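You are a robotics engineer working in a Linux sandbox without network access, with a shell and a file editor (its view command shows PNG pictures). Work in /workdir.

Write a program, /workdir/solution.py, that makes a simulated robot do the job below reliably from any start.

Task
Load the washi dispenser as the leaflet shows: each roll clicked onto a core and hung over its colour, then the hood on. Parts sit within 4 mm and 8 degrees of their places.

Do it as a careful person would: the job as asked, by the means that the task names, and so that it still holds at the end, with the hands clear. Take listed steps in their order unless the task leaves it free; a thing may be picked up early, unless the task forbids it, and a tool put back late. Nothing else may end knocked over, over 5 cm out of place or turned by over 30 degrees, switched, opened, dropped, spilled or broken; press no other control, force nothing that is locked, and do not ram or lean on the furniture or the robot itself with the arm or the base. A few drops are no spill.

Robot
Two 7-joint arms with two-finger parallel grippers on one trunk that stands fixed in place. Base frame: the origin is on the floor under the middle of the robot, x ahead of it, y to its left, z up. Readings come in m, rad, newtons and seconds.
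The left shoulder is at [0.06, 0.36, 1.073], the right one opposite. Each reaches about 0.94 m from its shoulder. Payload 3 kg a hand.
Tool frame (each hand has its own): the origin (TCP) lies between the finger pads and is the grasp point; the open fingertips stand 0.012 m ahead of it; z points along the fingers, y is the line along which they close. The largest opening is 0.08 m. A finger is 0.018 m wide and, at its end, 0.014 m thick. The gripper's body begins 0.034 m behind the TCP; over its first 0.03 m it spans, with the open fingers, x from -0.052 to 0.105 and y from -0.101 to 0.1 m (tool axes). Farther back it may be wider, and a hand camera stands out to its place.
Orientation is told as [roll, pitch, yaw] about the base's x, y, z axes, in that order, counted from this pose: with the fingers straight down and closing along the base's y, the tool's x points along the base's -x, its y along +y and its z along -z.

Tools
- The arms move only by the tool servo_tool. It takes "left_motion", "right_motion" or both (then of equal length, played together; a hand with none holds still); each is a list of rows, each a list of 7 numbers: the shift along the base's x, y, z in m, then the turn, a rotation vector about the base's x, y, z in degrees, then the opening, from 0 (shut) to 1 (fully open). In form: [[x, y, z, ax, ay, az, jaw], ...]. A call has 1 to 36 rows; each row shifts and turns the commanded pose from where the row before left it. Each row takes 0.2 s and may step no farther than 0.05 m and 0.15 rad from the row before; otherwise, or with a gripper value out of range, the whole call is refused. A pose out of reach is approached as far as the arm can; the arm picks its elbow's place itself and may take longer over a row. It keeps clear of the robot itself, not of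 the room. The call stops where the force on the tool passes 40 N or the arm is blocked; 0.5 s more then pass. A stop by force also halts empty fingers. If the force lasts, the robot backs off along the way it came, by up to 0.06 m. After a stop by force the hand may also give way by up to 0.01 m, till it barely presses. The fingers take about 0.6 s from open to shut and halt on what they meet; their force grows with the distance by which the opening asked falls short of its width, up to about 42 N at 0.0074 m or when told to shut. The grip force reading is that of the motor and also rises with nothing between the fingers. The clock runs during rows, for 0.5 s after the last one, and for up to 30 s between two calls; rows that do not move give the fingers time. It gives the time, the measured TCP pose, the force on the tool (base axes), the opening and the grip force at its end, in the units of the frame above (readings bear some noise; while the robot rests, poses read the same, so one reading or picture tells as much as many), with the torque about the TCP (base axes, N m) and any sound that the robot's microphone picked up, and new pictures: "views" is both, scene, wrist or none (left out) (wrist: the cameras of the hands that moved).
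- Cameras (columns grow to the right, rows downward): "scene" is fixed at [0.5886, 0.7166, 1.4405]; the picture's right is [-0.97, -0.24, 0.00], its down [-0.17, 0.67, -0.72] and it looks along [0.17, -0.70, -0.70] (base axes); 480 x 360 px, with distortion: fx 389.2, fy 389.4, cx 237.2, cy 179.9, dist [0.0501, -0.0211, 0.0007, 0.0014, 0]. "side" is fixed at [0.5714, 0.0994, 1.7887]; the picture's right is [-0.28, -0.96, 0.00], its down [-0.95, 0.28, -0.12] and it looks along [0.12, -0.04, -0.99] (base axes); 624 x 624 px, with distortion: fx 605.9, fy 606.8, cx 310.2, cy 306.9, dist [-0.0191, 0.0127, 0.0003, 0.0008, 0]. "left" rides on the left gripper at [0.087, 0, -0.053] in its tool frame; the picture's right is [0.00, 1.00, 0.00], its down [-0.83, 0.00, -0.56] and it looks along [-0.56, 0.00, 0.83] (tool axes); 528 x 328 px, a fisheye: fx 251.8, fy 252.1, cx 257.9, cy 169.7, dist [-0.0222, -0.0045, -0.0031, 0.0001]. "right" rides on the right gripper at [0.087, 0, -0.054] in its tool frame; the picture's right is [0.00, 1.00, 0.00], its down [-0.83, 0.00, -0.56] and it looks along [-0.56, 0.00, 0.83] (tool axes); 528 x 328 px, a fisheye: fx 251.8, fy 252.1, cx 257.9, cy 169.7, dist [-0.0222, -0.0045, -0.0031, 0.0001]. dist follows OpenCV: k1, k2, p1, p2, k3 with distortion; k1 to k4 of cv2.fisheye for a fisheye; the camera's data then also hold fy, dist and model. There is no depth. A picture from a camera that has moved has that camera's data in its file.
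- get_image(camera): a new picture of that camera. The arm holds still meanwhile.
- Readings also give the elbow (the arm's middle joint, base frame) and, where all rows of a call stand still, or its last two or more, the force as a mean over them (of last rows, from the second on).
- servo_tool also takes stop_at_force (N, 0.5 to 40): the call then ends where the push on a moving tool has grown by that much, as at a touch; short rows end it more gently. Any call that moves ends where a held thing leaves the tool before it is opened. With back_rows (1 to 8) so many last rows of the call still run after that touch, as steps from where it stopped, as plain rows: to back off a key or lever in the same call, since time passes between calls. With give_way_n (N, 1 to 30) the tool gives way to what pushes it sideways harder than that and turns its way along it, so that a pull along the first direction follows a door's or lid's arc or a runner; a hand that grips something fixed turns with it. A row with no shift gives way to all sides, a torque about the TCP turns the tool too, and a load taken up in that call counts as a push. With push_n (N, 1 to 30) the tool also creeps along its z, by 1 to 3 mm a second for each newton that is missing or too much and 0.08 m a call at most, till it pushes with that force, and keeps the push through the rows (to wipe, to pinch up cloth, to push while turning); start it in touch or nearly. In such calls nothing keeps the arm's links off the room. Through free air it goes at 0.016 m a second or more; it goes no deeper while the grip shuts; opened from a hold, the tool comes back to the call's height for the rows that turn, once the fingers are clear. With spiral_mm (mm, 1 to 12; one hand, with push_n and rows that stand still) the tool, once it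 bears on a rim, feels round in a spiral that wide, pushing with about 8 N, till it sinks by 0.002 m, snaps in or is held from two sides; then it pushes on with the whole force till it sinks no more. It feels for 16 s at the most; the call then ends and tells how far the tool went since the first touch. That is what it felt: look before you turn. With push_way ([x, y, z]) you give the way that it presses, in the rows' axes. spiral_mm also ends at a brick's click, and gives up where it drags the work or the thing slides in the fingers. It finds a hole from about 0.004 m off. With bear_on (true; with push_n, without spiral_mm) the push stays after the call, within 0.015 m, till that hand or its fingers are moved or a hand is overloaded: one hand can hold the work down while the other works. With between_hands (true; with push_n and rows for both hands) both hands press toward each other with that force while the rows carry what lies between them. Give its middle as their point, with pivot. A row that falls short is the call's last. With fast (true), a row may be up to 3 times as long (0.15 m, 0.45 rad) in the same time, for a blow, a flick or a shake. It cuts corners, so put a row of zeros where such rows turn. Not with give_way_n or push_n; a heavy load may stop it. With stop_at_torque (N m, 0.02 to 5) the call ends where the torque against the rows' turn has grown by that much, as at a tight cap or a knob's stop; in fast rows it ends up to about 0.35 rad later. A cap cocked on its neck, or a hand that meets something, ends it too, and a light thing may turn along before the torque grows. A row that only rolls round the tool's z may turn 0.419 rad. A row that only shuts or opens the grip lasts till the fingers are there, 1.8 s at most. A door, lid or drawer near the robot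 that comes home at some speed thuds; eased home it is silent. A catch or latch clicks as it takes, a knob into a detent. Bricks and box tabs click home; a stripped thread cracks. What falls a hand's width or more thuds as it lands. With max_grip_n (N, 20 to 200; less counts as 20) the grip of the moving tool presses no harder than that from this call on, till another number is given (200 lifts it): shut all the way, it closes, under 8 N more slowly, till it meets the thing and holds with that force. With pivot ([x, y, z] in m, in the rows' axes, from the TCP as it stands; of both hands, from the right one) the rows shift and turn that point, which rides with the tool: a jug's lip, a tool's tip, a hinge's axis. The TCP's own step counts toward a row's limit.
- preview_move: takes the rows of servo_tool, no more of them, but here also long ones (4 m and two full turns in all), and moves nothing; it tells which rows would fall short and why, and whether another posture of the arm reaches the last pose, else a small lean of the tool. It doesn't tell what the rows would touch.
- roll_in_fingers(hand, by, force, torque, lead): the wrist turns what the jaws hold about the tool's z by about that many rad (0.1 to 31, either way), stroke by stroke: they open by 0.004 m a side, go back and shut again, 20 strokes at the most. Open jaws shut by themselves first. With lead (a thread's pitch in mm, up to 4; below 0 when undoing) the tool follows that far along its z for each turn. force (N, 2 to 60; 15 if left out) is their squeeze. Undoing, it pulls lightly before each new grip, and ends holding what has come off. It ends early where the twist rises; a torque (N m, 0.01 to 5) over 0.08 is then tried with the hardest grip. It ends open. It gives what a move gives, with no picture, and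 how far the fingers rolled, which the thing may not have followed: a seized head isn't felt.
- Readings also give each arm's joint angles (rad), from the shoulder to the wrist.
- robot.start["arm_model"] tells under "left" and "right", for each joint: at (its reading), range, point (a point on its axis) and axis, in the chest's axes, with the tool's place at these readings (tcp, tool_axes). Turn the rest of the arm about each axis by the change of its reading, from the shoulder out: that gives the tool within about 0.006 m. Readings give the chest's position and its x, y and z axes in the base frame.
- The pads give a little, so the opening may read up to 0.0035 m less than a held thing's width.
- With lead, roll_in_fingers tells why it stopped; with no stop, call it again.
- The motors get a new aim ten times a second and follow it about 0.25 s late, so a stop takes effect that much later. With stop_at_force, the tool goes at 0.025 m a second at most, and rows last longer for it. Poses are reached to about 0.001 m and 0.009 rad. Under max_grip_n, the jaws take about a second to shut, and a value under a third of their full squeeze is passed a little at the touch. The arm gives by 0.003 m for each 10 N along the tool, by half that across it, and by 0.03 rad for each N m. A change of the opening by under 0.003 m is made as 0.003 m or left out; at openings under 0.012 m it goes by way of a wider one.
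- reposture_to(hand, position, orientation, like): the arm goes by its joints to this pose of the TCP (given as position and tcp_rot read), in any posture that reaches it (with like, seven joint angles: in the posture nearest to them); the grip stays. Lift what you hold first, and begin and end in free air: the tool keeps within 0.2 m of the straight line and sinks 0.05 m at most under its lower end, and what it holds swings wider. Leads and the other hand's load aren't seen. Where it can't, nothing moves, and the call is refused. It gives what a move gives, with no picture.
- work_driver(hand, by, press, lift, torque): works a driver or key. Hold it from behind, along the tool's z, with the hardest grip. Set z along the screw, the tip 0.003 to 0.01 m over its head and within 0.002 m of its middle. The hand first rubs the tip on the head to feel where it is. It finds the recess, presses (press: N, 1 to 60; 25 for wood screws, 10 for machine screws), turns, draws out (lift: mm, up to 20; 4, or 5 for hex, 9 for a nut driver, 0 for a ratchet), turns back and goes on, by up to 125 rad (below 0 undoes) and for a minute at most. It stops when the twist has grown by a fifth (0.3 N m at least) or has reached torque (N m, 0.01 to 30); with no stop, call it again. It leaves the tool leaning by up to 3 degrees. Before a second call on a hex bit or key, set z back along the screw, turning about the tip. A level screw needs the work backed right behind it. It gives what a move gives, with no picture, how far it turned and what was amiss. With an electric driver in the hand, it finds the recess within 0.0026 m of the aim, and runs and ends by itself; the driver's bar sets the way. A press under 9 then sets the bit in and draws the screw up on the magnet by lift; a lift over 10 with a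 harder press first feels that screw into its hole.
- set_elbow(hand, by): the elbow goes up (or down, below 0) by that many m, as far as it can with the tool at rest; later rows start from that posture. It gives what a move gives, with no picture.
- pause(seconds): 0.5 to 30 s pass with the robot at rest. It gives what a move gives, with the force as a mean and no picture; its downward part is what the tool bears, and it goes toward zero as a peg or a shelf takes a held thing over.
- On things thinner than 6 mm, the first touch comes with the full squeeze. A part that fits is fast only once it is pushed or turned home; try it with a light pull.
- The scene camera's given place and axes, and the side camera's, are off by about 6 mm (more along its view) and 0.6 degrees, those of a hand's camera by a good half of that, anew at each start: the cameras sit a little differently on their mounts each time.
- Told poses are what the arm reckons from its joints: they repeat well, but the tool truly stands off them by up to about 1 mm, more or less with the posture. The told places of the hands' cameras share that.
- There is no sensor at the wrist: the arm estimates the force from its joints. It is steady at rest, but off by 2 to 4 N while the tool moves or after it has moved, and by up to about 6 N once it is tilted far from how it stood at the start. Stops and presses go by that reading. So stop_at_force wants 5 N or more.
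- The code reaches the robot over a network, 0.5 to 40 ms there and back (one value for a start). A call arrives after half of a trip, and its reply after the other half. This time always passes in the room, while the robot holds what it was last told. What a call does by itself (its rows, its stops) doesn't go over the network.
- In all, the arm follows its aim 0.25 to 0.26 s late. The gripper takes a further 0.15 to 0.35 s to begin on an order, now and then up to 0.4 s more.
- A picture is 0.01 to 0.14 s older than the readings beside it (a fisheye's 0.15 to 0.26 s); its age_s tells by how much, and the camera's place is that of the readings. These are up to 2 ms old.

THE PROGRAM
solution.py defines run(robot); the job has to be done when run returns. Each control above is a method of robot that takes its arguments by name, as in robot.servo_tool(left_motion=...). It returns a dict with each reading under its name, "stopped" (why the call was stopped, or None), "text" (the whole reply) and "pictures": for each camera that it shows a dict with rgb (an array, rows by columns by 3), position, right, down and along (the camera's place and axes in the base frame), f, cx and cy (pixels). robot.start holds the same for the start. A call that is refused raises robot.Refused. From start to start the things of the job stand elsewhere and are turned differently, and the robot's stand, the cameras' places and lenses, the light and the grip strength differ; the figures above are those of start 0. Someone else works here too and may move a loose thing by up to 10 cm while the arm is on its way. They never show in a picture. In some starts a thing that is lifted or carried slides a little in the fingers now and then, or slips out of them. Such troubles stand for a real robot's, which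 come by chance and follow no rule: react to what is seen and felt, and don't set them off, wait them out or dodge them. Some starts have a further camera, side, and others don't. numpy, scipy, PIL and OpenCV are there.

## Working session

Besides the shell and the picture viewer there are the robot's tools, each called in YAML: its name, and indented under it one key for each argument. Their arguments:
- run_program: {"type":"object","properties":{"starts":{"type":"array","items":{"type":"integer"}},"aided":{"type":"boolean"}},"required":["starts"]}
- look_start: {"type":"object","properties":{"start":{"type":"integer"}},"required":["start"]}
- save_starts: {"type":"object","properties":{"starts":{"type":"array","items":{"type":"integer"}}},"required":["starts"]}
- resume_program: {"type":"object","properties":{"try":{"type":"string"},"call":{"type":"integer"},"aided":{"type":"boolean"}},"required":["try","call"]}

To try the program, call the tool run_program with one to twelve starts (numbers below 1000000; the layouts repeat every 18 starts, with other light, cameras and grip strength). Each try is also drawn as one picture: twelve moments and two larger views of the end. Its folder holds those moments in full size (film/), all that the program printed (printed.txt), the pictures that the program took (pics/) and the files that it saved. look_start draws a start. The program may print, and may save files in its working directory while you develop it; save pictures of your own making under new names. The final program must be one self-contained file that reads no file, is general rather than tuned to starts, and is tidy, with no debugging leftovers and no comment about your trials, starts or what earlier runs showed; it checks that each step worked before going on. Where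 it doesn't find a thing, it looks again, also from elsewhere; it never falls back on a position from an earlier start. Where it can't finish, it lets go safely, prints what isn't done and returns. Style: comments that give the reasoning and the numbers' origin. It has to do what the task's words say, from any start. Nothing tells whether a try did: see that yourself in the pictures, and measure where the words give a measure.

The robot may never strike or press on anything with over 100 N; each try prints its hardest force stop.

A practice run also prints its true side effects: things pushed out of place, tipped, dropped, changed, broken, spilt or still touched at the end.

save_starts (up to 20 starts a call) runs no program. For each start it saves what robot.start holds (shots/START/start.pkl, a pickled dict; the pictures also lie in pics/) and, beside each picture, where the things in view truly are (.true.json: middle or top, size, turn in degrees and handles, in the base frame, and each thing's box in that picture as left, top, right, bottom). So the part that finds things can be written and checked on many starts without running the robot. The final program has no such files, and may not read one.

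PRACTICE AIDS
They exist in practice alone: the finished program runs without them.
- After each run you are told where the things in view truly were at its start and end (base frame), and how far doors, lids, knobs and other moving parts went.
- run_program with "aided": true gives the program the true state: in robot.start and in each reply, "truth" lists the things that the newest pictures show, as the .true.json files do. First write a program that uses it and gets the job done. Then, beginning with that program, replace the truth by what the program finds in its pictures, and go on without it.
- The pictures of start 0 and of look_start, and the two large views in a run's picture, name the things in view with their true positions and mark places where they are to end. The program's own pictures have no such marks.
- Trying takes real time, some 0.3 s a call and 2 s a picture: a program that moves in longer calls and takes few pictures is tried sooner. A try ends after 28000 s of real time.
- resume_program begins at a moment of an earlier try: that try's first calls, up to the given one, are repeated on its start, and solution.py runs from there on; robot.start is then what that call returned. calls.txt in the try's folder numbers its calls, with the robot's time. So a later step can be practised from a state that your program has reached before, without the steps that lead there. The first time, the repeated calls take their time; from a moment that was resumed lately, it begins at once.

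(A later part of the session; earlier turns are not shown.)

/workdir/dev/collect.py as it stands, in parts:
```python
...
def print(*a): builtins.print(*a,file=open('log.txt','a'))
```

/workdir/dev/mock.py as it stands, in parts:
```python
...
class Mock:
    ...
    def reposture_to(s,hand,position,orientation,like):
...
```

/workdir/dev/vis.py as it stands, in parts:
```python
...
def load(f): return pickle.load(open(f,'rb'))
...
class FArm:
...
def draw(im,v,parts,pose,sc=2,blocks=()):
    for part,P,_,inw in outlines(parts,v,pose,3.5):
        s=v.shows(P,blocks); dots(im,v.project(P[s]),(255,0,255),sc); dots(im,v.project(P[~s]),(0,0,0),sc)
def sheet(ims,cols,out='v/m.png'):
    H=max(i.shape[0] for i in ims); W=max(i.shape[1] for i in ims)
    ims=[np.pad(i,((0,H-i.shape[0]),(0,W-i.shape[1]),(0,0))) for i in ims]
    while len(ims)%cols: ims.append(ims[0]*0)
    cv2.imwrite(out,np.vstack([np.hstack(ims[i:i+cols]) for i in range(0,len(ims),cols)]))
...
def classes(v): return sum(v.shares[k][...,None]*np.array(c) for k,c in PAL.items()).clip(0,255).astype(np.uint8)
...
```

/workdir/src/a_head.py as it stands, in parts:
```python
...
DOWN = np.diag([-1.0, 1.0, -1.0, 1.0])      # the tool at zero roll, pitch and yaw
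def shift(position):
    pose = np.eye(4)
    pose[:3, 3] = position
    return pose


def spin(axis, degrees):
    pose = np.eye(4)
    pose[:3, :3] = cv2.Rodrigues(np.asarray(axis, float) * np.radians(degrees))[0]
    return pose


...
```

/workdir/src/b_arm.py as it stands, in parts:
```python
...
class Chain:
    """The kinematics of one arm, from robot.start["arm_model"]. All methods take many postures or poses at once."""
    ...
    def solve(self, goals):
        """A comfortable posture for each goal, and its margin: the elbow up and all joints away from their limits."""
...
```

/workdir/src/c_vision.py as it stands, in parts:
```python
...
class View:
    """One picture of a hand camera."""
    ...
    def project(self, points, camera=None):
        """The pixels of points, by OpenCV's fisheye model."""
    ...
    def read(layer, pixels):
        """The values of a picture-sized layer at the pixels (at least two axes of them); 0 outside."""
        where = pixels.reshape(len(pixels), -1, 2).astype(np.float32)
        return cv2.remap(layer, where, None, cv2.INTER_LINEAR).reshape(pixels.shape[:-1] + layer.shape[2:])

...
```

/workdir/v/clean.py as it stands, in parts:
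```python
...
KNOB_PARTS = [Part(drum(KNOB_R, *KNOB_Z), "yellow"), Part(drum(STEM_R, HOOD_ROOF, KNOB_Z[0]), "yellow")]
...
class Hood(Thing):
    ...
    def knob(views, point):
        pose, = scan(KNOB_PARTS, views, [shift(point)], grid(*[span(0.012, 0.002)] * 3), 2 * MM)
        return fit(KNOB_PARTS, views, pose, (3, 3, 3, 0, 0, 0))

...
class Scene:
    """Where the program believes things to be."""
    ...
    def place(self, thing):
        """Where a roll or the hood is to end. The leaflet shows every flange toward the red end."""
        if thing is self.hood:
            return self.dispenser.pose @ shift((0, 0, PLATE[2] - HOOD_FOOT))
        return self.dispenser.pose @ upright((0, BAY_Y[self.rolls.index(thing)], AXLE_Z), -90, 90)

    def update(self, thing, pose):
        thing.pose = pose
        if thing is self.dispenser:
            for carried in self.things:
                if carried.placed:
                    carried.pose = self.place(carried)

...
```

```bash
cd /workdir && grep -v "play" runs/010_start2/log.txt | cut -c1-190
```

```text
  view 1 survey left [0.5  0.2  1.12]
  view 2 survey right [ 0.5   -0.201  1.12 ]
    search dispenser 0.8s (0.6396 0.0714 0.7461 t0) ag 0.75 sight 1.00  
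  view 3 look<calibrate<survey left [0.654 0.33  0.956]
  view 4 look<calibrate<survey left [0.655 0.11  0.955]
  view 5 look<calibrate<survey left [0.676 0.092 0.873]
  view 6 look<calibrate<survey left [0.557 0.085 0.88 ]
  view 7 look<calibrate<survey left [0.618 0.127 0.895]
  view 8 look<calibrate<survey left [0.639 0.041 0.876]
  view 9 look<calibrate<survey right [ 0.657 -0.309  0.956]
  view 10 look<calibrate<survey right [ 0.656 -0.098  0.956]
  view 11 look<calibrate<survey right [0.648 0.05  0.873]
  view 12 look<calibrate<survey right [0.558 0.058 0.882]
  view 13 look<calibrate<survey right [0.619 0.017 0.866]
  view 14 look<calibrate<survey right [0.61  0.104 0.876]
    calibrate 8 True err [0.2 0.3 0. ] tilt 0 dyaw 0.1
    cores 6 
    search red roll 0.3s (0.7711 0.0966 0.7563 t2) ag 0.93 sight 0.86  
    search orange roll 0.3s (0.5489 -0.2353 0.7583 t5) ag 0.81 sight 0.96  
    search yellow roll 0.3s (0.6590 -0.1773 0.7575 t3) ag 0.83 sight 1.00  
    search green roll 0.3s (0.6794 -0.2456 0.7579 t10) ag 0.83 sight 0.96  
    search blue roll 0.3s (0.5596 0.0985 0.7567 t2) ag 0.87 sight 1.00  
    search purple roll 0.3s (0.6022 -0.3845 0.7463 t10) ag 0.87 sight 0.98  
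    search hood 0.6s (0.8236 -0.1318 0.8166 t9) ag 0.81 sight 0.82  
PLAN t=0 advance red roll 0.3s left cost 0.9 (0.771 0.097 0.764 yaw -20 th -1 sl 1) -> (0.590 0.242 0.798 yaw -30 th -0 sl 0) h 0.846
  view 15 pick left [0.77  0.097 0.82 ]
    confirm red roll True ag 0.99 sight 1.00 (0.7697 0.0962 0.7571 t0) moved 1.7 mm 1.6 deg err [-0.3  0.2  1.1] tilt 0
  view 16 give_core<advance left [0.59  0.242 0.846]
    in_hand red roll ag 0.98 slid [ 0.5 -0.   0.4] turned 0.4 err [-0.1 -0.5  0.4] tilt 0
    core [ 0.6 -1.3 -0.1] ag 0.92 sight 0.83
    lower 2.1 
PLAN t=88 stand<advance red roll 1.2s right cost 3.8 (0.588 0.239 0.793 yaw 30 th -45 sl 0) -> (0.517 0.192 0.773 yaw -90 th 44 sl 10) h 0.821
  view 17 pick right [0.588 0.239 0.848]
    confirm red roll True ag 0.93 sight 1.00 (0.5894 0.2402 0.7902 t0) moved 1.0 mm 0.2 deg err [-0.6  0.2  0.2] tilt 0
  view 18 set_down<stand right [0.517 0.193 0.822]
    in_hand red roll ag 0.98 slid [ 0.2 -0.3  0. ] turned 0.6 err [0.  0.1 0.4] tilt 90
    lower -0.0 
PLAN t=117 hang<advance red roll 0.2s right cost 0.4 (0.517 0.194 0.774 yaw 90 th -0 sl 0) -> (0.640 0.153 0.789 yaw 90 th -0 sl -0) h 0.837
  view 19 pick right [0.517 0.194 0.829]
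    confirm red roll True ag 0.99 sight 1.00 (0.5206 0.1953 0.7705 t90) moved 3.7 mm 0.7 deg err [-0.4  0.3 -0.5] tilt 90
  view 20 hang<advance right [0.64  0.153 0.837]
    in_hand red roll ag 0.99 slid [-0.3  0.   1. ] turned 0.5 err [-0.5 -0.1  0.4] tilt 90
    confirm dispenser True ag 1.00 sight 0.43 (0.6400 0.0748 0.7489 t0) moved 0.6 mm 0.0 deg err [-0.  -0.2 -0.1] tilt 0 dyaw 0.0
    lower 0.5 
  view 21 hang<advance right [0.64  0.153 0.843]
    confirm dispenser True ag 0.99 sight 0.39 (0.6398 0.0747 0.7488 t0) moved 0.2 mm 0.0 deg err [-0.2 -0.3 -0.2] tilt 0 dyaw 0.0
    confirm red roll True ag 0.91 sight 0.76 (0.6396 0.1530 0.7860 t89) moved 1.0 mm 0.4 deg err [-0.4  0.  -0. ] tilt 90
    hung red roll True [-0.2  0.3 -0.3] 0.7
PLAN t=0 advance orange roll 0.3s left cost 0.7 (0.549 -0.236 0.764 yaw -108 th 5 sl -0) -> (0.680 0.241 0.796 yaw -50 th 0 sl -0) h 0.844
   !!! reposture left [ 0.549 -0.236  0.939] None
    !! pick failed orange roll
PLAN t=149 advance orange roll 0.3s left cost 0.9 (0.549 -0.236 0.765 yaw -88 th 5 sl 1) -> (0.680 0.241 0.797 yaw -40 th -0 sl -0) h 0.845
   !!! reposture left [ 0.549 -0.236  0.939] None
    !! pick failed orange roll
PLAN t=151 advance orange roll 0.3s left cost 1.0 (0.549 -0.236 0.766 yaw -128 th 4 sl -2) -> (0.680 0.241 0.797 yaw -60 th -0 sl -0) h 0.845
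   !!! reposture left [ 0.549 -0.236  0.939] None
    !! pick failed orange roll
PLAN t=153 advance orange roll 0.3s left cost 1.1 (0.549 -0.236 0.766 yaw -68 th 4 sl 3) -> (0.680 0.241 0.798 yaw -30 th 0 sl -0) h 0.846
   !!! reposture left [ 0.549 -0.236  0.939] None
    !! pick failed orange roll
PLAN t=155 advance orange roll 0.3s left cost 1.3 (0.549 -0.236 0.767 yaw -48 th 3 sl 4) -> (0.680 0.241 0.799 yaw -30 th 0 sl 0) h 0.847
   !!! reposture left [ 0.549 -0.236  0.939] None
    !! pick failed orange roll
PLAN t=157 advance orange roll 0.3s left cost 1.3 (0.549 -0.236 0.767 yaw -148 th 4 sl -3) -> (0.680 0.241 0.798 yaw -70 th 0 sl -0) h 0.846
   !!! reposture left [ 0.549 -0.236  0.939] None
    !! pick failed orange roll
PLAN t=160 advance orange roll 0.3s left cost 1.4 (0.549 -0.236 0.767 yaw -28 th 1 sl 5) -> (0.680 0.241 0.799 yaw -30 th 0 sl 0) h 0.847
   !!! reposture left [ 0.549 -0.236  0.939] None
    !! pick failed orange roll
PLAN t=162 advance orange roll 0.3s left cost 1.6 (0.549 -0.236 0.767 yaw -168 th 2 sl -4) -> (0.680 0.241 0.799 yaw -80 th -0 sl -0) h 0.847
   !!! reposture left [ 0.549 -0.236  0.939] None
    !! pick failed orange roll
PLAN t=164 advance orange roll 0.3s left cost 1.6 (0.549 -0.236 0.767 yaw -8 th -1 sl 5) -> (0.680 0.241 0.799 yaw -30 th 0 sl 0) h 0.847
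   !!! reposture left [ 0.549 -0.236  0.939] None
    !! pick failed orange roll
PLAN t=166 advance orange roll 0.3s left cost 1.7 (0.549 -0.236 0.767 yaw 12 th -2 sl 4) -> (0.680 0.241 0.799 yaw 30 th 0 sl 0) h 0.847
   !!! reposture left [ 0.549 -0.236  0.939] None
    !! pick failed orange roll
PLAN t=168 advance orange roll 0.3s left cost 1.7 (0.549 -0.236 0.767 yaw 32 th -4 sl 3) -> (0.680 0.241 0.798 yaw 30 th 0 sl 0) h 0.846
   !!! reposture left [ 0.549 -0.236  0.939] None
    !! pick failed orange roll
PLAN t=170 advance orange roll 0.3s left cost 1.7 (0.549 -0.236 0.766 yaw 52 th -4 sl 2) -> (0.680 0.241 0.797 yaw 30 th 0 sl 0) h 0.845
   !!! reposture left [ 0.549 -0.236  0.939] None
    !! pick failed orange roll
PLAN t=172 advance orange roll 0.3s left cost 1.8 (0.549 -0.236 0.767 yaw 172 th 1 sl -5) -> (0.680 0.241 0.799 yaw -90 th -0 sl -0) h 0.847
   !!! reposture left [ 0.549 -0.236  0.939] None
    !! pick failed orange roll
PLAN t=175 advance orange roll 0.3s left cost 2.0 (0.549 -0.236 0.767 yaw 152 th -1 sl -5) -> (0.680 0.241 0.799 yaw -100 th -0 sl -0) h 0.847
   !!! reposture left [ 0.549 -0.236  0.939] None
    !! pick failed orange roll
PLAN t=177 advance orange roll 0.3s left cost 2.1 (0.549 -0.236 0.767 yaw 132 th -3 sl -4) -> (0.680 0.241 0.799 yaw -100 th -0 sl -0) h 0.847
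  view 22 pick left [ 0.548 -0.236  0.822]
    confirm orange roll True ag 0.97 sight 1.00 (0.5490 -0.2348 0.7574 t0) moved 1.0 mm 4.9 deg err [-0.   0.2  1.4] tilt 0
  view 23 give_core<advance left [0.68  0.241 0.847]
    in_hand orange roll ag 0.98 slid [-0.2  0.1  0.2] turned 0.4 err [-0.1 -0.6  0.6] tilt 0
    core [ 0.1 -1.4 -0. ] ag 0.92 sight 0.83
    lower 2.3 
PLAN t=206 stand<advance orange roll 1.3s left cost 4.5 (0.679 0.242 0.793 yaw -70 th -45 sl 0) -> (0.538 -0.007 0.773 yaw -90 th 44 sl 10) h 0.841
  view 24 pick left [0.678 0.242 0.848]
    confirm orange roll True ag 0.93 sight 1.00 (0.6796 0.2400 0.7901 t0) moved 0.6 mm 0.4 deg err [ 0.6 -0.   0.1] tilt 0
  view 25 set_down<stand left [ 0.538 -0.008  0.821]
    in_hand orange roll ag 1.00 slid [-0.1 -0.9  0. ] turned 0.3 err [ 0.1 -0.3  0.2] tilt 90
    lower -0.0 
PLAN t=227 hang<advance orange roll 0.2s left cost 0.3 (0.538 -0.006 0.774 yaw -90 th 0 sl 0) -> (0.640 0.121 0.789 yaw -90 th 0 sl -0) h 0.837
  view 26 pick left [ 0.538 -0.006  0.829]
    confirm orange roll True ag 0.95 sight 1.00 (0.5370 -0.0044 0.7712 t90) moved 2.0 mm 0.3 deg err [-0.  -0.4  0.2] tilt 90
  view 27 hang<advance left [0.639 0.122 0.837]
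    in_hand orange roll ag 1.00 slid [-0.6  0.2  0.5] turned 1.4 err [0.5 0.  0.6] tilt 90
    confirm dispenser True ag 0.99 sight 0.30 (0.6404 0.0748 0.7489 t0) moved 0.6 mm 0.0 deg err [ 0.4 -0.2 -0.1] tilt 0 dyaw 0.1
    lower 0.9 
  view 28 hang<advance left [0.639 0.121 0.844]
    confirm dispenser True ag 1.00 sight 0.63 (0.6402 0.0745 0.7489 t0) moved 0.3 mm 0.0 deg err [ 0.2 -0.5 -0.1] tilt 0 dyaw 0.0
    confirm orange roll True ag 0.95 sight 0.66 (0.6405 0.1209 0.7862 t90) moved 1.1 mm 0.2 deg err [ 0.5 -0.1  0.2] tilt 90
    hung orange roll True [ 0.4 -0.5 -0.1] 0.2
PLAN t=0 advance yellow roll 0.3s left cost 1.9 (0.658 -0.176 0.767 yaw -76 th -10 sl 2) -> (0.588 0.319 0.800 yaw -30 th -12 sl -0) h 0.848
  view 29 pick left [ 0.658 -0.175  0.822]
    confirm yellow roll True ag 0.99 sight 1.00 (0.6592 -0.1770 0.7573 t1) moved 0.4 mm 3.5 deg err [ 0.2 -0.   1.3] tilt 0
  view 30 give_core<advance left [0.588 0.32  0.848]
    in_hand yellow roll ag 0.88 slid [ 0.3 -0.1 -0. ] turned 0.3 err [ 0.2 -0.1  0.2] tilt 1
    core [ 0.2 -0.1  0. ] ag 0.73 sight 1.00
    lower 1.4 
PLAN t=270 stand<advance yellow roll 1.2s right cost 3.2 (0.589 0.316 0.793 yaw 60 th -45 sl 0) -> (0.538 -0.007 0.773 yaw -90 th 44 sl 10) h 0.841
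  view 31 pick right [0.589 0.316 0.848]
    confirm yellow roll True ag 0.96 sight 1.00 (0.5891 0.3178 0.7903 t1) moved 1.0 mm 0.6 deg err [ 0.1 -0.2  0.3] tilt 0
  view 32 set_down<stand right [ 0.538 -0.007  0.822]
    in_hand yellow roll ag 0.95 slid [-0.1 -0.2  0.5] turned 0.6 err [0.5 0.1 0.9] tilt 91
    lower 0.6 
PLAN t=300 hang<advance yellow roll 0.1s left cost 0.4 (0.538 -0.006 0.775 yaw -90 th -0 sl -0) -> (0.640 0.090 0.789 yaw -90 th 0 sl -0) h 0.837
  view 33 pick left [ 0.538 -0.006  0.83 ]
    confirm yellow roll True ag 0.92 sight 1.00 (0.5409 -0.0047 0.7715 t90) moved 3.6 mm 0.4 deg err [-0.1  0.3  0.5] tilt 90
  view 34 hang<advance left [0.641 0.09  0.837]
    in_hand yellow roll ag 0.99 slid [ 1.  -0.2  0. ] turned 0.9 err [-0.2 -0.6  0.4] tilt 90
    confirm dispenser True ag 0.99 sight 0.43 (0.6399 0.0753 0.7493 t0) moved 0.9 mm 0.0 deg err [-0.1  0.3  0.3] tilt 0 dyaw 0.1
    lower 0.0 
  view 35 hang<advance left [0.64  0.091 0.844]
    confirm dispenser True ag 0.99 sight 0.61 (0.6401 0.0758 0.7490 t0) moved 0.7 mm 0.0 deg err [0.1 0.8 0. ] tilt 0 dyaw 0.1
    confirm yellow roll True ag 0.95 sight 0.67 (0.6401 0.0904 0.7858 t90) moved 1.0 mm 0.4 deg err [ 0.1 -0.6 -0.2] tilt 90
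    hung yellow roll True [-0.  -1.  -0.6] 0.4
PLAN t=0 shift_aside<advance green roll 4.8s right cost 2.3 (0.681 -0.246 0.765 yaw 0 th 10 sl -0) -> (0.618 -0.185 0.764 yaw 20 th -0 sl 0) h 0.812
  view 36 pick right [ 0.681 -0.245  0.82 ]
    confirm green roll True ag 0.94 sight 1.00 (0.6798 -0.2457 0.7571 t1) moved 0.9 mm 9.9 deg err [-0.2  0.3  1.1] tilt 0
    !! pick failed green roll
PLAN t=0 advance green roll 0.3s left cost 4.4 (0.677 -0.243 0.766 yaw -40 th -25 sl -0) -> (0.676 0.317 0.799 yaw 20 th -24 sl -0) h 0.847
  view 37 pick left [ 0.677 -0.243  0.821]
    confirm green roll True ag 0.99 sight 1.00 (0.6803 -0.2458 0.7566 t0) moved 0.7 mm 0.2 deg err [0.3 0.2 0.6] tilt 0
  view 38 give_core<advance left [0.676 0.317 0.847]
    in_hand green roll ag 0.93 slid [0.6 0.3 1. ] turned 0.5 err [-0.   0.4  1.1] tilt 0
    core [ 0.5  0.  -0.1] ag 0.69 sight 1.00
    lower 1.6 
PLAN t=375 stand<advance green roll 0.5s left cost 3.5 (0.679 0.317 0.792 yaw 60 th -45 sl 0) -> (0.538 -0.007 0.773 yaw -90 th 44 sl 10) h 0.861
  view 39 pick left [0.678 0.317 0.847]
    confirm green roll True ag 0.96 sight 1.00 (0.6790 0.3182 0.7903 t0) moved 0.8 mm 0.1 deg err [0.  0.2 0.3] tilt 0
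  view 40 set_down<stand left [ 0.538 -0.007  0.821]
    in_hand green roll ag 0.95 slid [ 0.1 -0.5  0.2] turned 0.2 err [ 0.1 -0.5  0.6] tilt 90
    lower 0.1 
PLAN t=398 hang<advance green roll 0.2s left cost 0.3 (0.538 -0.005 0.774 yaw -90 th 0 sl 0) -> (0.640 0.060 0.789 yaw -90 th -0 sl -0) h 0.837
  view 41 pick left [ 0.538 -0.005  0.829]
    confirm green roll True ag 0.88 sight 1.00 (0.5372 -0.0052 0.7703 t90) moved 1.1 mm 0.1 deg err [ 0.2 -0.2 -0.7] tilt 90
  view 42 hang<advance left [0.64  0.06  0.837]
    in_hand green roll ag 1.00 slid [-0.1  0.7  1.2] turned 1.6 err [ 0.  -0.2  1.3] tilt 90
    confirm dispenser True ag 1.00 sight 0.36 (0.6398 0.0748 0.7490 t0) moved 1.1 mm 0.0 deg err [-0.2 -0.2 -0. ] tilt 0 dyaw 0.1
    lower 1.0 
  view 43 hang<advance left [0.64  0.058 0.844]
    confirm dispenser True ag 1.00 sight 0.45 (0.6393 0.0748 0.7493 t0) moved 0.6 mm 0.0 deg err [ 0.3 -0.2  0.3] tilt 0 dyaw 0.1
    confirm green roll True ag 0.99 sight 0.67 (0.6391 0.0585 0.7865 t90) moved 1.7 mm 0.5 deg err [ 0.1 -0.5  0.5] tilt 90
    hung green roll True [-0.2 -0.8 -0.2] 0.5
PLAN t=0 advance blue roll 0.3s left cost 1.6 (0.558 0.098 0.765 yaw -156 th 10 sl -0) -> (0.679 0.395 0.798 yaw -100 th 12 sl 0) h 0.846
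  view 44 pick left [0.557 0.098 0.82 ]
    confirm blue roll True ag 0.98 sight 1.00 (0.5598 0.0981 0.7569 t0) moved 0.5 mm 2.0 deg err [-0.2  0.1  0.9] tilt 0
  view 45 give_core<advance left [0.68  0.394 0.846]
    in_hand blue roll ag 1.00 slid [0.2 0.  0.5] turned 0.5 err [-0.1  0.   0.9] tilt 0
    core [ 0.4 -0.7  0.1] ag 1.00 sight 0.58
    lower 1.9 
PLAN t=440 stand<advance blue roll 0.5s left cost 2.5 (0.680 0.398 0.793 yaw -100 th -45 sl 0) -> (0.538 -0.027 0.773 yaw -90 th 45 sl 0) h 0.851
  view 46 pick left [0.68  0.397 0.848]
    confirm blue roll True ag 0.90 sight 1.00 (0.6800 0.3957 0.7905 t0) moved 0.4 mm 0.2 deg err [ 0.  -0.3  0.5] tilt 0
  view 47 set_down<stand left [ 0.537 -0.027  0.822]
    in_hand blue roll ag 0.96 slid [-0.2 -0.4  0.4] turned 0.3 err [ 0.6 -0.6  0.8] tilt 90
    lower 0.2 
PLAN t=462 hang<advance blue roll 0.1s left cost 0.3 (0.538 -0.026 0.774 yaw -90 th -0 sl -0) -> (0.639 0.028 0.790 yaw -90 th -0 sl -0) h 0.838
  view 48 pick left [ 0.537 -0.025  0.83 ]
    confirm blue roll True ag 0.90 sight 1.00 (0.5382 -0.0249 0.7714 t90) moved 0.8 mm 0.4 deg err [0.2 0.1 0.4] tilt 90
  view 49 hang<advance left [0.639 0.028 0.838]
    in_hand blue roll ag 0.99 slid [ 0.2  0.2 -0. ] turned 0.8 err [0.4 0.1 1.3] tilt 90
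    confirm dispenser True ag 0.99 sight 0.35 (0.6394 0.0751 0.7491 t0) moved 0.3 mm 0.0 deg err [0.4 0.1 0.1] tilt 0 dyaw -0.0
    lower 0.3 
  view 50 hang<advance left [0.639 0.028 0.844]
    confirm dispenser True ag 1.00 sight 0.32 (0.6396 0.0752 0.7492 t0) moved 0.3 mm 0.0 deg err [0.6 0.2 0.2] tilt 0 dyaw -0.1
    confirm blue roll True ag 0.97 sight 0.64 (0.6391 0.0281 0.7866 t91) moved 0.3 mm 0.9 deg err [0.1 0.1 0.6] tilt 90
    hung blue roll True [-0.5 -0.4  0. ] 0.6
PLAN t=0 shift_aside<advance purple roll 1.6s right cost 4.0 (0.600 -0.386 0.758 yaw 45 th -10 sl -2) -> (0.578 -0.225 0.768 yaw 70 th 0 sl -0) h 0.816
  view 51 pick right [ 0.6   -0.386  0.812]
    confirm purple roll True ag 0.88 sight 1.00 (0.6016 -0.3829 0.7479 t0) moved 2.3 mm 10.2 deg err [-0.4  0.1  0.9] tilt 0
    !! pick failed purple roll
PLAN t=0 shift_aside<advance purple roll 1.6s right cost 2.9 (0.602 -0.383 0.755 yaw 45 th -0 sl -0) -> (0.578 -0.225 0.763 yaw 60 th 0 sl 0) h 0.811
  view 52 pick right [ 0.602 -0.382  0.81 ]
    confirm purple roll True ag 0.93 sight 1.00 (0.6017 -0.3831 0.7478 t0) moved 0.2 mm 0.2 deg err [-0.3 -0.1  0.8] tilt 0
  view 53 set_down<shift_aside right [ 0.578 -0.225  0.812]
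    in_hand purple roll ag 1.00 slid [-0.1  0.6  0.4] turned 0.5 err [-0.6  0.1  0.9] tilt 0
    lower 0.5 
PLAN t=510 advance purple roll 0.3s left cost 0.9 (0.579 -0.225 0.764 yaw -70 th 0 sl -0) -> (0.589 0.397 0.797 yaw -20 th -0 sl 0) h 0.845
  view 54 pick left [ 0.578 -0.225  0.819]
    confirm purple roll True ag 0.96 sight 1.00 (0.5793 -0.2254 0.7570 t0) moved 0.5 mm 0.4 deg err [ 0.3 -0.4  1. ] tilt 0
  view 55 give_core<advance left [0.589 0.396 0.844]
    in_hand purple roll ag 0.98 slid [ 0.5 -0.2  0.3] turned 0.3 err [0.5 0.1 1.1] tilt 0
    core [ 1.  -0.3 -0.1] ag 1.00 sight 0.77
    lower 2.1 
PLAN t=543 stand<advance purple roll 0.5s left cost 2.5 (0.591 0.398 0.793 yaw -110 th -45 sl -0) -> (0.538 -0.027 0.773 yaw -90 th 45 sl -0) h 0.831
  view 56 pick left [0.591 0.399 0.848]
    confirm purple roll True ag 0.93 sight 1.00 (0.5899 0.3959 0.7905 t0) moved 0.7 mm 0.3 deg err [-0.1 -0.1  0.5] tilt 0
  view 57 set_down<stand left [ 0.538 -0.027  0.821]
    in_hand purple roll ag 1.00 slid [ 0.1 -0.3  0.4] turned 0.2 err [ 0.4 -0.2  0.6] tilt 90
    lower 0.0 
PLAN t=566 hang<advance purple roll 0.1s left cost 0.3 (0.538 -0.026 0.774 yaw -90 th 0 sl 0) -> (0.640 -0.003 0.790 yaw -90 th 0 sl -0) h 0.838
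  view 58 pick left [ 0.538 -0.026  0.83 ]
    confirm purple roll True ag 0.88 sight 1.00 (0.5375 -0.0255 0.7711 t91) moved 0.8 mm 0.6 deg err [ 0.5 -0.5  0.1] tilt 90
  view 59 hang<advance left [ 0.64  -0.002  0.837]
    in_hand purple roll ag 0.98 slid [0.  0.2 0.6] turned 1.8 err [-0.2 -0.2  1. ] tilt 89
    confirm dispenser True ag 1.00 sight 0.25 (0.6391 0.0757 0.7488 t0) moved 0.7 mm 0.0 deg err [ 0.1  0.7 -0.2] tilt 0 dyaw -0.0
    lower 1.0 
  view 60 hang<advance left [ 0.639 -0.002  0.843]
    confirm dispenser True ag 1.00 sight 0.27 (0.6393 0.0755 0.7489 t0) moved 0.3 mm 0.0 deg err [ 0.3  0.5 -0.1] tilt 0 dyaw -0.0
    confirm purple roll True ag 1.00 sight 0.66 (0.6388 -0.0029 0.7856 t90) moved 1.8 mm 0.6 deg err [-0.2 -0.9 -0.4] tilt 90
    hung purple roll True [-0.4 -0.4 -0.7] 0.4
  view 61 look<look_around<cover left [0.618 0.086 0.895]
  view 62 look<look_around<cover left [0.622 0.059 0.895]
    confirm dispenser True ag 0.98 sight 0.41 (0.6396 0.0749 0.7490 t0) moved 0.7 mm 0.0 deg err [ 0.6 -0.1 -0. ] tilt 0 dyaw -0.1
    confirm red roll True ag 0.86 sight 0.64 (0.6395 0.1534 0.7865 t91) moved 0.6 mm 1.5 deg err [-0.5  0.4  0.5] tilt 90
    confirm orange roll True ag 0.75 sight 0.74 (0.6396 0.1213 0.7867 t90) moved 0.5 mm 0.5 deg err [-0.4  0.3  0.7] tilt 90
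    confirm yellow roll True ag 0.86 sight 0.82 (0.6395 0.0908 0.7866 t91) moved 0.4 mm 0.5 deg err [-0.5 -0.2  0.6] tilt 90
    confirm green roll True ag 0.81 sight 0.96 (0.6392 0.0588 0.7863 t91) moved 0.7 mm 0.7 deg err [ 0.2 -0.2  0.3] tilt 90
    confirm blue roll True ag 0.87 sight 0.85 (0.6392 0.0282 0.7861 t92) moved 0.5 mm 2.0 deg err [0.2 0.2 0.1] tilt 90
    confirm purple roll True ag 0.83 sight 0.78 (0.6391 -0.0032 0.7860 t90) moved 0.6 mm 0.9 deg err [ 0.1 -1.2 -0. ] tilt 90
    hung red roll True [-0.2  0.5  0.2] 1.5
    hung orange roll True [-0.1 -0.4  0.3] 0.5
    hung yellow roll True [-0.2  0.3  0.2] 0.5
    hung green roll True [-0.4 -0.5 -0.1] 0.7
    hung blue roll True [-0.4  0.1 -0.3] 2.0
    hung purple roll True [-0.5 -0.1 -0.4] 0.9
  view 63 look<look_around<cover right [ 0.8   -0.119  0.887]
  view 64 look<look_around<cover right [ 0.804 -0.151  0.887]
    confirm hood True ag 0.76 sight 0.96 (0.8223 -0.1316 0.8181 t9) moved 2.1 mm 0.3 deg err [-0.8  0.4 -0.5] tilt 9 dyaw 0.4
PLAN t=0 cover hood 0.2s right cost 2.2 (0.822 -0.132 0.822 yaw 4 th -3 sl 1) -> (0.639 0.075 0.832 yaw 10 th -12 sl -0) h 0.897
  view 65 pick right [ 0.822 -0.132  0.876]
    confirm hood True ag 0.76 sight 0.97 (0.8223 -0.1316 0.8180 t9) moved 0.1 mm 0.0 deg err [-0.8  0.4 -0.6] tilt 9 dyaw 0.4
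  view 66 cover right [0.639 0.075 0.897]
    in_hand hood ag 0.62 slid [0.  0.4 0.2] turned 0.1 err [-0.8 -0.   0.3] tilt 1 dyaw -0.1
    confirm dispenser True ag 0.99 sight 0.37 (0.6391 0.0748 0.7491 t0) moved 0.5 mm 0.0 deg err [ 0.1 -0.2  0.1] tilt 0 dyaw 0.0
    lower 0.1 
  view 67 look<look_around<cover right [0.614 0.086 0.919]
  view 68 look<look_around<cover right [0.619 0.056 0.919]
    knob [-0.1 -0.  -2.4] ag 0.65
  view 69 look<look_around<cover right [0.614 0.088 0.899]
  view 70 look<look_around<cover right [0.619 0.056 0.9  ]
    confirm hood True ag 0.55 sight 0.95 (0.6388 0.0740 0.8248 t5) moved 4.1 mm 5.4 deg err [-3.3 -0.9 -3. ] tilt 0 dyaw 0.1 !!!
PLAN t=0 cover hood 0.4s left cost 3.9 (0.638 0.074 0.828 yaw 0 th -7 sl 0) -> (0.638 0.075 0.832 yaw 0 th -12 sl -0) h 0.897
  view 71 pick left [0.639 0.074 0.883]
    confirm hood True ag 0.55 sight 0.97 (0.6390 0.0744 0.8252 t6) moved 0.6 mm 0.4 deg err [-3.3 -0.6 -2.6] tilt 0 dyaw -0.0 !!!
  view 72 cover left [0.639 0.075 0.897]
    in_hand hood ag 0.71 slid [-0.5  0.1  3.4] turned 5.0 err [0.2 0.5 0.5] tilt 6 dyaw -0.0
    confirm dispenser True ag 1.00 sight 0.38 (0.6391 0.0752 0.7490 t0) moved 0.3 mm 0.0 deg err [ 0.1  0.2 -0. ] tilt 0 dyaw -0.1
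    lower 0.6 
  view 73 look<look_around<cover left [0.617 0.086 0.918]
  view 74 look<look_around<cover left [0.622 0.059 0.917]
    knob [ 1.1 -0.3 -1.7] ag 0.75
DONE t=0 cpu 58 views 74
```

View /workdir/runs/010_start2/film.png

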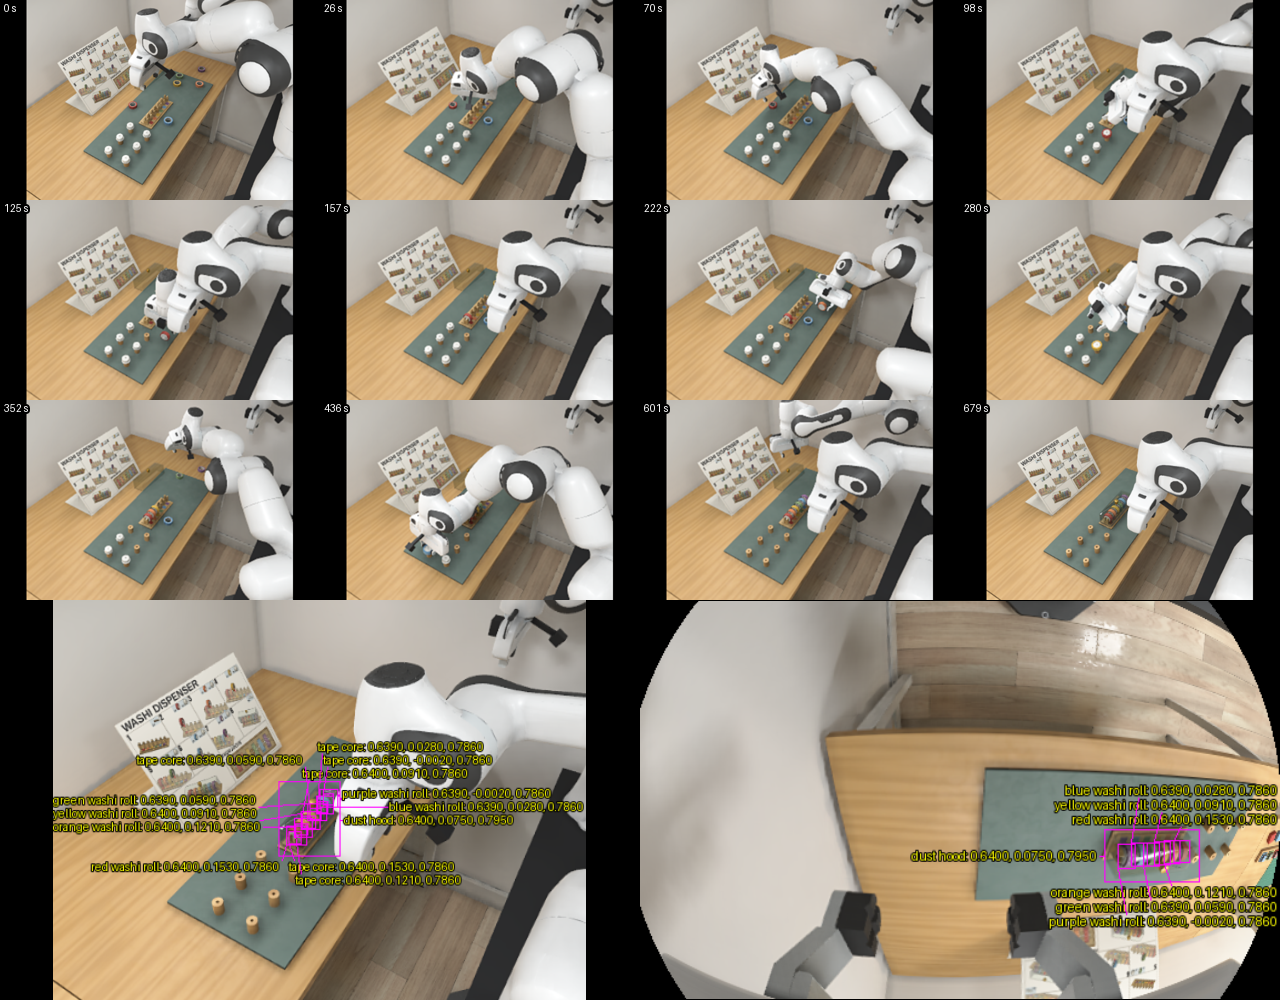

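```bash
cd /workdir && grep -n -i "refus" runs/010_start2/calls.txt | head -3 | cut -c1-600; sed -n 78,90p runs/010_start2/calls.txt | cut -c1-250; cat > dev/vis2.py <<'E'
exec(open('dev/vis.py').read())
exec(compile(open('src/g_job.py').read(),'src/g_job.py','exec'))
def at(run,n):
    """view n of a new-style run, and the scene as it was believed then"""
    d=load(f'runs/{run}/v{n:03d}.pkl'); a=FArm(d['cam']); a.mount,a.gains,a.pose,a.width=d['mount'],d['gains'],d['tool'],d['width']
    v=View(a,d['pic']); v.d=d; sc=Scene(); sc.board,sc.cores,sc.posts=d['board'],d['cores'],d['posts']
    for t in sc.things: vars(t).update(d['things'][t.name])
    return v,sc
def raw(v,sc=2): return cv2.resize(v.lens['rgb'][...,::-1],None,fx=sc,fy=sc,interpolation=cv2.INTER_CUBIC)
def crop(im,v,p,half,sc):
    c=(v.project(p[None])[0]*sc).astype(int); im=np.pad(im,((half,half),(half,half),(0,0))); return im[c[1]:c[1]+2*half,c[0]:c[0]+2*half]
E
cat > v/t3.py <<'E'
exec(open('dev/vis2.py').read())
ims=[]
for ns in((67,68),(73,74)):
    V=[at('010_start2',n) for n in ns]; sc=V[0][1]; seat=sc.place(sc.hood); k=Hood.knob([v for v,_ in V],seat[:3,3])
    for v,_ in V:
        im=raw(v,6); ims.append(crop(im,v,seat[:3,3],200,6))
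        draw(im,v,KNOB_PARTS,seat,6); ims.append(crop(im,v,seat[:3,3],200,6))
        im=raw(v,6); draw(im,v,KNOB_PARTS,k.pose,6); ims.append(crop(im,v,seat[:3,3],200,6))
        ims.append(crop(cv2.resize(classes(v),None,fx=6,fy=6),v,seat[:3,3],200,6))
sheet(ims,4)
E
python v/t3.py
```

```text
78 141.2 s get_image
79 144.2 s servo_tool
80 147.7 s reposture_to
81 148.9 s servo_tool
82 151.0 s servo_tool
83 153.2 s servo_tool
84 155.3 s servo_tool
85 157.4 s servo_tool
86 159.5 s servo_tool
87 161.7 s servo_tool
88 163.8 s servo_tool
89 166.0 s servo_tool
90 168.2 s servo_tool
```

View /workdir/v/m.png

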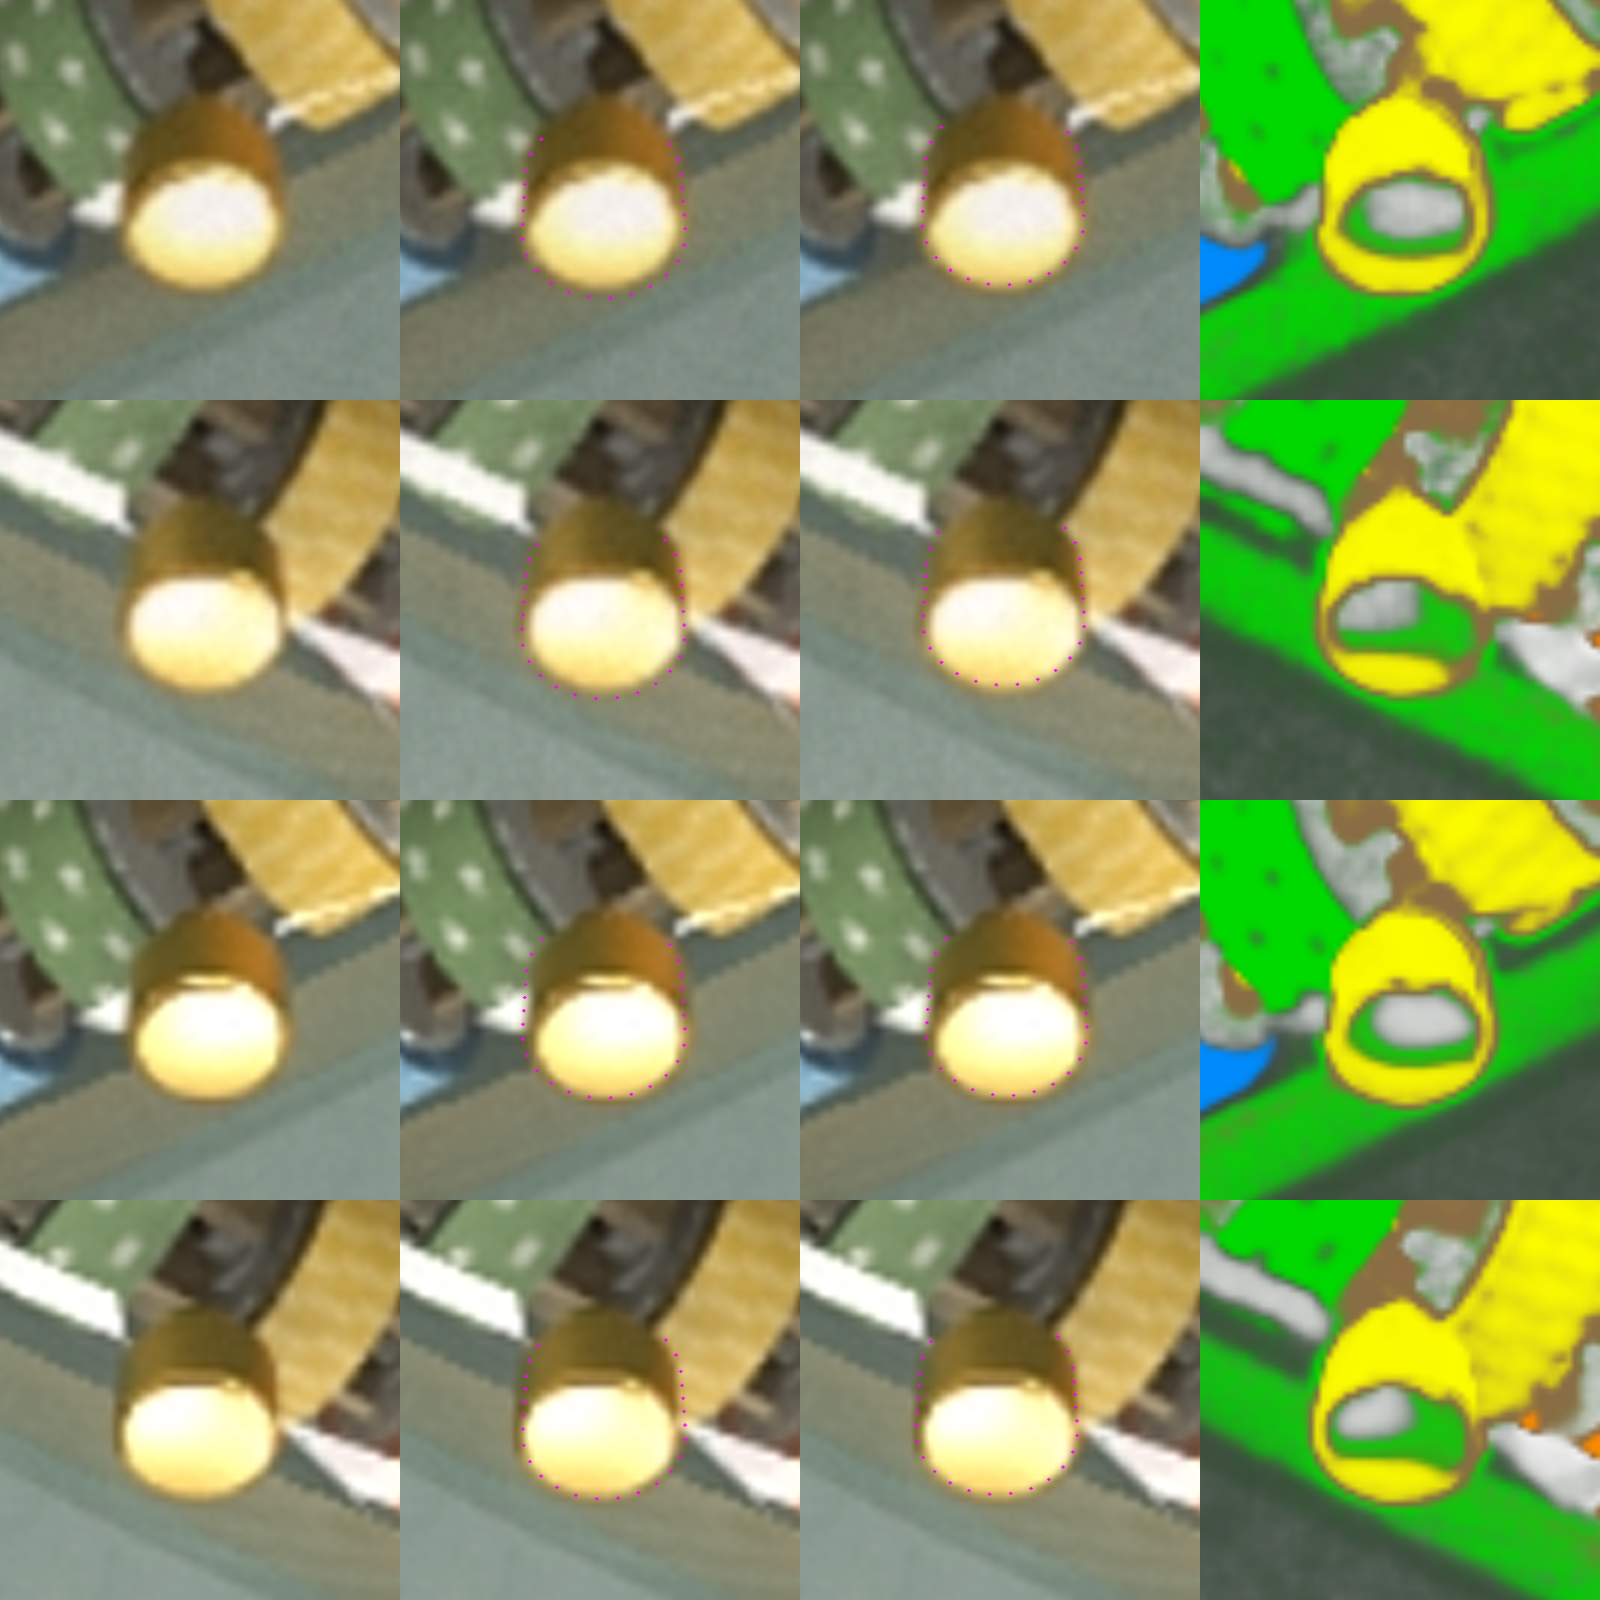

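```bash
cd /workdir && cp solution.py v/sol_010.py && cat > solution.py <<'E'
import numpy as np
def run(robot):
    def go(p,yaw,like=None):
        try:
            k={} if like is None else dict(like=like)
            r=robot.reposture_to(hand='left',position=p,orientation=[0,0,np.radians(yaw)],**k); print(p,yaw,'ok',r['left_joint angles']); return r
        except robot.Refused as e: print(p,yaw,'REFUSED',e)
    print(robot.start['left_position'],robot.start['right_position'],robot.start['left_joint angles'])
    go([0.549,-0.236,0.939],-108)
    go([0.549,-0.236,0.939],-8)
    go([0.549,0.05,0.97],-108)
    go([0.549,-0.236,0.939],-108)
E
```

```text
(no output)
```

resume_program:
  try: "010_start2"
  call: 81

```text
start 2: the program ran to its end; ended at 161 s after 4 calls; force stops 0; side effects: none; picture: runs/011_start2/film.png
truly, at the start (base frame, m): tape core middle [0.59, 0.24, 0.79], turned 90.0 degrees; tape core middle [0.59, 0.318, 0.79], turned 90.0 degrees; tape core middle [0.59, 0.396, 0.79], turned 90.0 degrees; tape core middle [0.68, 0.24, 0.79], turned 90.0 degrees; tape core middle [0.68, 0.318, 0.79], turned 90.0 degrees; tape core middle [0.68, 0.396, 0.79], turned 90.0 degrees; dust hood middle [0.818, -0.132, 0.786], turned 84.0 degrees; red washi roll middle [0.77, 0.096, 0.756], turned 63.0 degrees; orange washi roll middle [0.549, -0.235, 0.756], turned 71.0 degrees; yellow washi roll middle [0.659, -0.177, 0.756], turned 22.0 degrees; green washi roll middle [0.68, -0.246, 0.756], turned 90.0 degrees; blue washi roll middle [0.56, 0.098, 0.756], turned -29.0 degrees; purple washi roll middle [0.602, -0.383, 0.747], turned 82.0 degrees; washi dispenser middle [0.64, 0.075, 0.772], turned -90.0 degrees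; loading board middle [0.64, 0.075, 0.76], turned -90.0 degrees
truly, at the end (base frame, m): tape core middle [0.64, 0.153, 0.786], turned 0.0 degrees; tape core middle [0.59, 0.318, 0.79], turned 90.0 degrees; tape core middle [0.59, 0.396, 0.79], turned 90.0 degrees; tape core middle [0.68, 0.24, 0.79], turned 90.0 degrees; tape core middle [0.68, 0.318, 0.79], turned 90.0 degrees; tape core middle [0.68, 0.396, 0.79], turned 90.0 degrees; dust hood middle [0.818, -0.132, 0.786], turned 84.0 degrees; red washi roll middle [0.64, 0.153, 0.786], turned 0.0 degrees; orange washi roll middle [0.549, -0.235, 0.756], turned 71.0 degrees; yellow washi roll middle [0.659, -0.177, 0.756], turned 22.0 degrees; green washi roll middle [0.68, -0.246, 0.756], turned 90.0 degrees; blue washi roll middle [0.56, 0.098, 0.756], turned -29.0 degrees; purple washi roll middle [0.602, -0.383, 0.747], turned 82.0 degrees; washi dispenser middle [0.64, 0.075, 0.772], turned -90.0 degrees; loading board middle [0.64, 0.075, 0.76], turned -90.0 degrees
[0.3602, 0.3398, 1.0998] [0.36, -0.3399, 1.0998] [0.07, -0.829, -0.002, 2.714, -0.005, 1.26, 0.07]
[0.549, -0.236, 0.939] -108 ok [0.918, 0.88, -0.056, 1.072, 0.044, 1.192, -1.016]
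[0.549, -0.236, 0.939] -8 ok [0.902, 0.874, -0.03, 1.077, 0.026, 1.189, 0.735]
[0.549, 0.05, 0.97] -108 ok [0.08, 0.237, 0.503, 2.072, -0.15, 0.867, -1.22]
[0.549, -0.236, 0.939] -108 ok [0.922, 0.881, -0.061, 1.068, 0.047, 1.196, -1.018]
```

```bash
cd /workdir && cat src/a_head.py src/b_arm.py > solution.py && cat >> solution.py <<'E'
def run(robot):
    ch=Chain(robot.start,'left')
    def go(p,yaw,like=True):
        goal=shift(p)@spin(Z,yaw)@DOWN; q=ch.solve(goal[None])[0][0]
        try:
            r=robot.reposture_to(hand='left',position=p,orientation=[0,0,np.radians(yaw)],like=q.tolist()); print(p,yaw,q.round(2),'ok',r['left_joint angles']); return r
        except robot.Refused as e: print(p,yaw,q.round(2),'REFUSED',e)
    go([0.549,-0.236,0.939],-108)
    go([0.549,-0.236,0.939],-8)
    go([0.5,0.05,1.02],-54)
    go([0.549,-0.236,0.939],-108)
E
```

```text
(no output)
```

resume_program:
  try: "010_start2"
  call: 81

```text
start 2: the program ran to its end; ended at 161 s after 4 calls; force stops 0; side effects: none; picture: runs/012_start2/film.png
truly, at the start (base frame, m): tape core middle [0.59, 0.24, 0.79], turned 90.0 degrees; tape core middle [0.59, 0.318, 0.79], turned 90.0 degrees; tape core middle [0.59, 0.396, 0.79], turned 90.0 degrees; tape core middle [0.68, 0.24, 0.79], turned 90.0 degrees; tape core middle [0.68, 0.318, 0.79], turned 90.0 degrees; tape core middle [0.68, 0.396, 0.79], turned 90.0 degrees; dust hood middle [0.818, -0.132, 0.786], turned 84.0 degrees; red washi roll middle [0.77, 0.096, 0.756], turned 63.0 degrees; orange washi roll middle [0.549, -0.235, 0.756], turned 71.0 degrees; yellow washi roll middle [0.659, -0.177, 0.756], turned 22.0 degrees; green washi roll middle [0.68, -0.246, 0.756], turned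 90.0 degrees; blue washi roll middle [0.56, 0.098, 0.756], turned -29.0 degrees; purple washi roll middle [0.602, -0.383, 0.747], turned 82.0 degrees; washi dispenser middle [0.64, 0.075, 0.772], turned -90.0 degrees; loading board middle [0.64, 0.075, 0.76], turned -90.0 degrees
truly, at the end (base frame, m): tape core middle [0.64, 0.153, 0.786], turned 0.0 degrees; tape core middle [0.59, 0.318, 0.79], turned 90.0 degrees; tape core middle [0.59, 0.396, 0.79], turned 90.0 degrees; tape core middle [0.68, 0.24, 0.79], turned 90.0 degrees; tape core middle [0.68, 0.318, 0.79], turned 90.0 degrees; tape core middle [0.68, 0.396, 0.79], turned 90.0 degrees; dust hood middle [0.818, -0.132, 0.786], turned 84.0 degrees; red washi roll middle [0.64, 0.153, 0.786], turned 0.0 degrees; orange washi roll middle [0.549, -0.235, 0.756], turned 71.0 degrees; yellow washi roll middle [0.659, -0.177, 0.756], turned 22.0 degrees; green washi roll middle [0.68, -0.246, 0.756], turned 90.0 degrees; blue washi roll middle [0.56, 0.098, 0.756], turned -29.0 degrees; purple washi roll middle [0.602, -0.383, 0.747], turned 82.0 degrees; washi dispenser middle [0.64, 0.075, 0.772], turned -90.0 degrees; loading board middle [0.64, 0.075, 0.76], turned -90.0 degrees
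[0.549, -0.236, 0.939] -108 [ 0.87  0.88  0.02  1.07 -0.01  1.19 -1.  ] ok [0.859, 0.88, 0.044, 1.07, -0.04, 1.194, -0.979]
[0.549, -0.236, 0.939] -8 [ 0.88  0.88  0.01  1.07 -0.01  1.19  0.75] ok [0.894, 0.878, -0.016, 1.072, 0.009, 1.192, 0.74]
[0.5, 0.05, 1.02] -54 [ 0.6   0.03  0.01  2.17 -0.    0.94 -0.33] ok [0.572, 0.03, 0.042, 2.171, -0.005, 0.942, -0.325]
[0.549, -0.236, 0.939] -108 [ 0.87  0.88  0.02  1.07 -0.01  1.19 -1.  ] ok [0.848, 0.878, 0.059, 1.073, -0.051, 1.189, -0.981]
```

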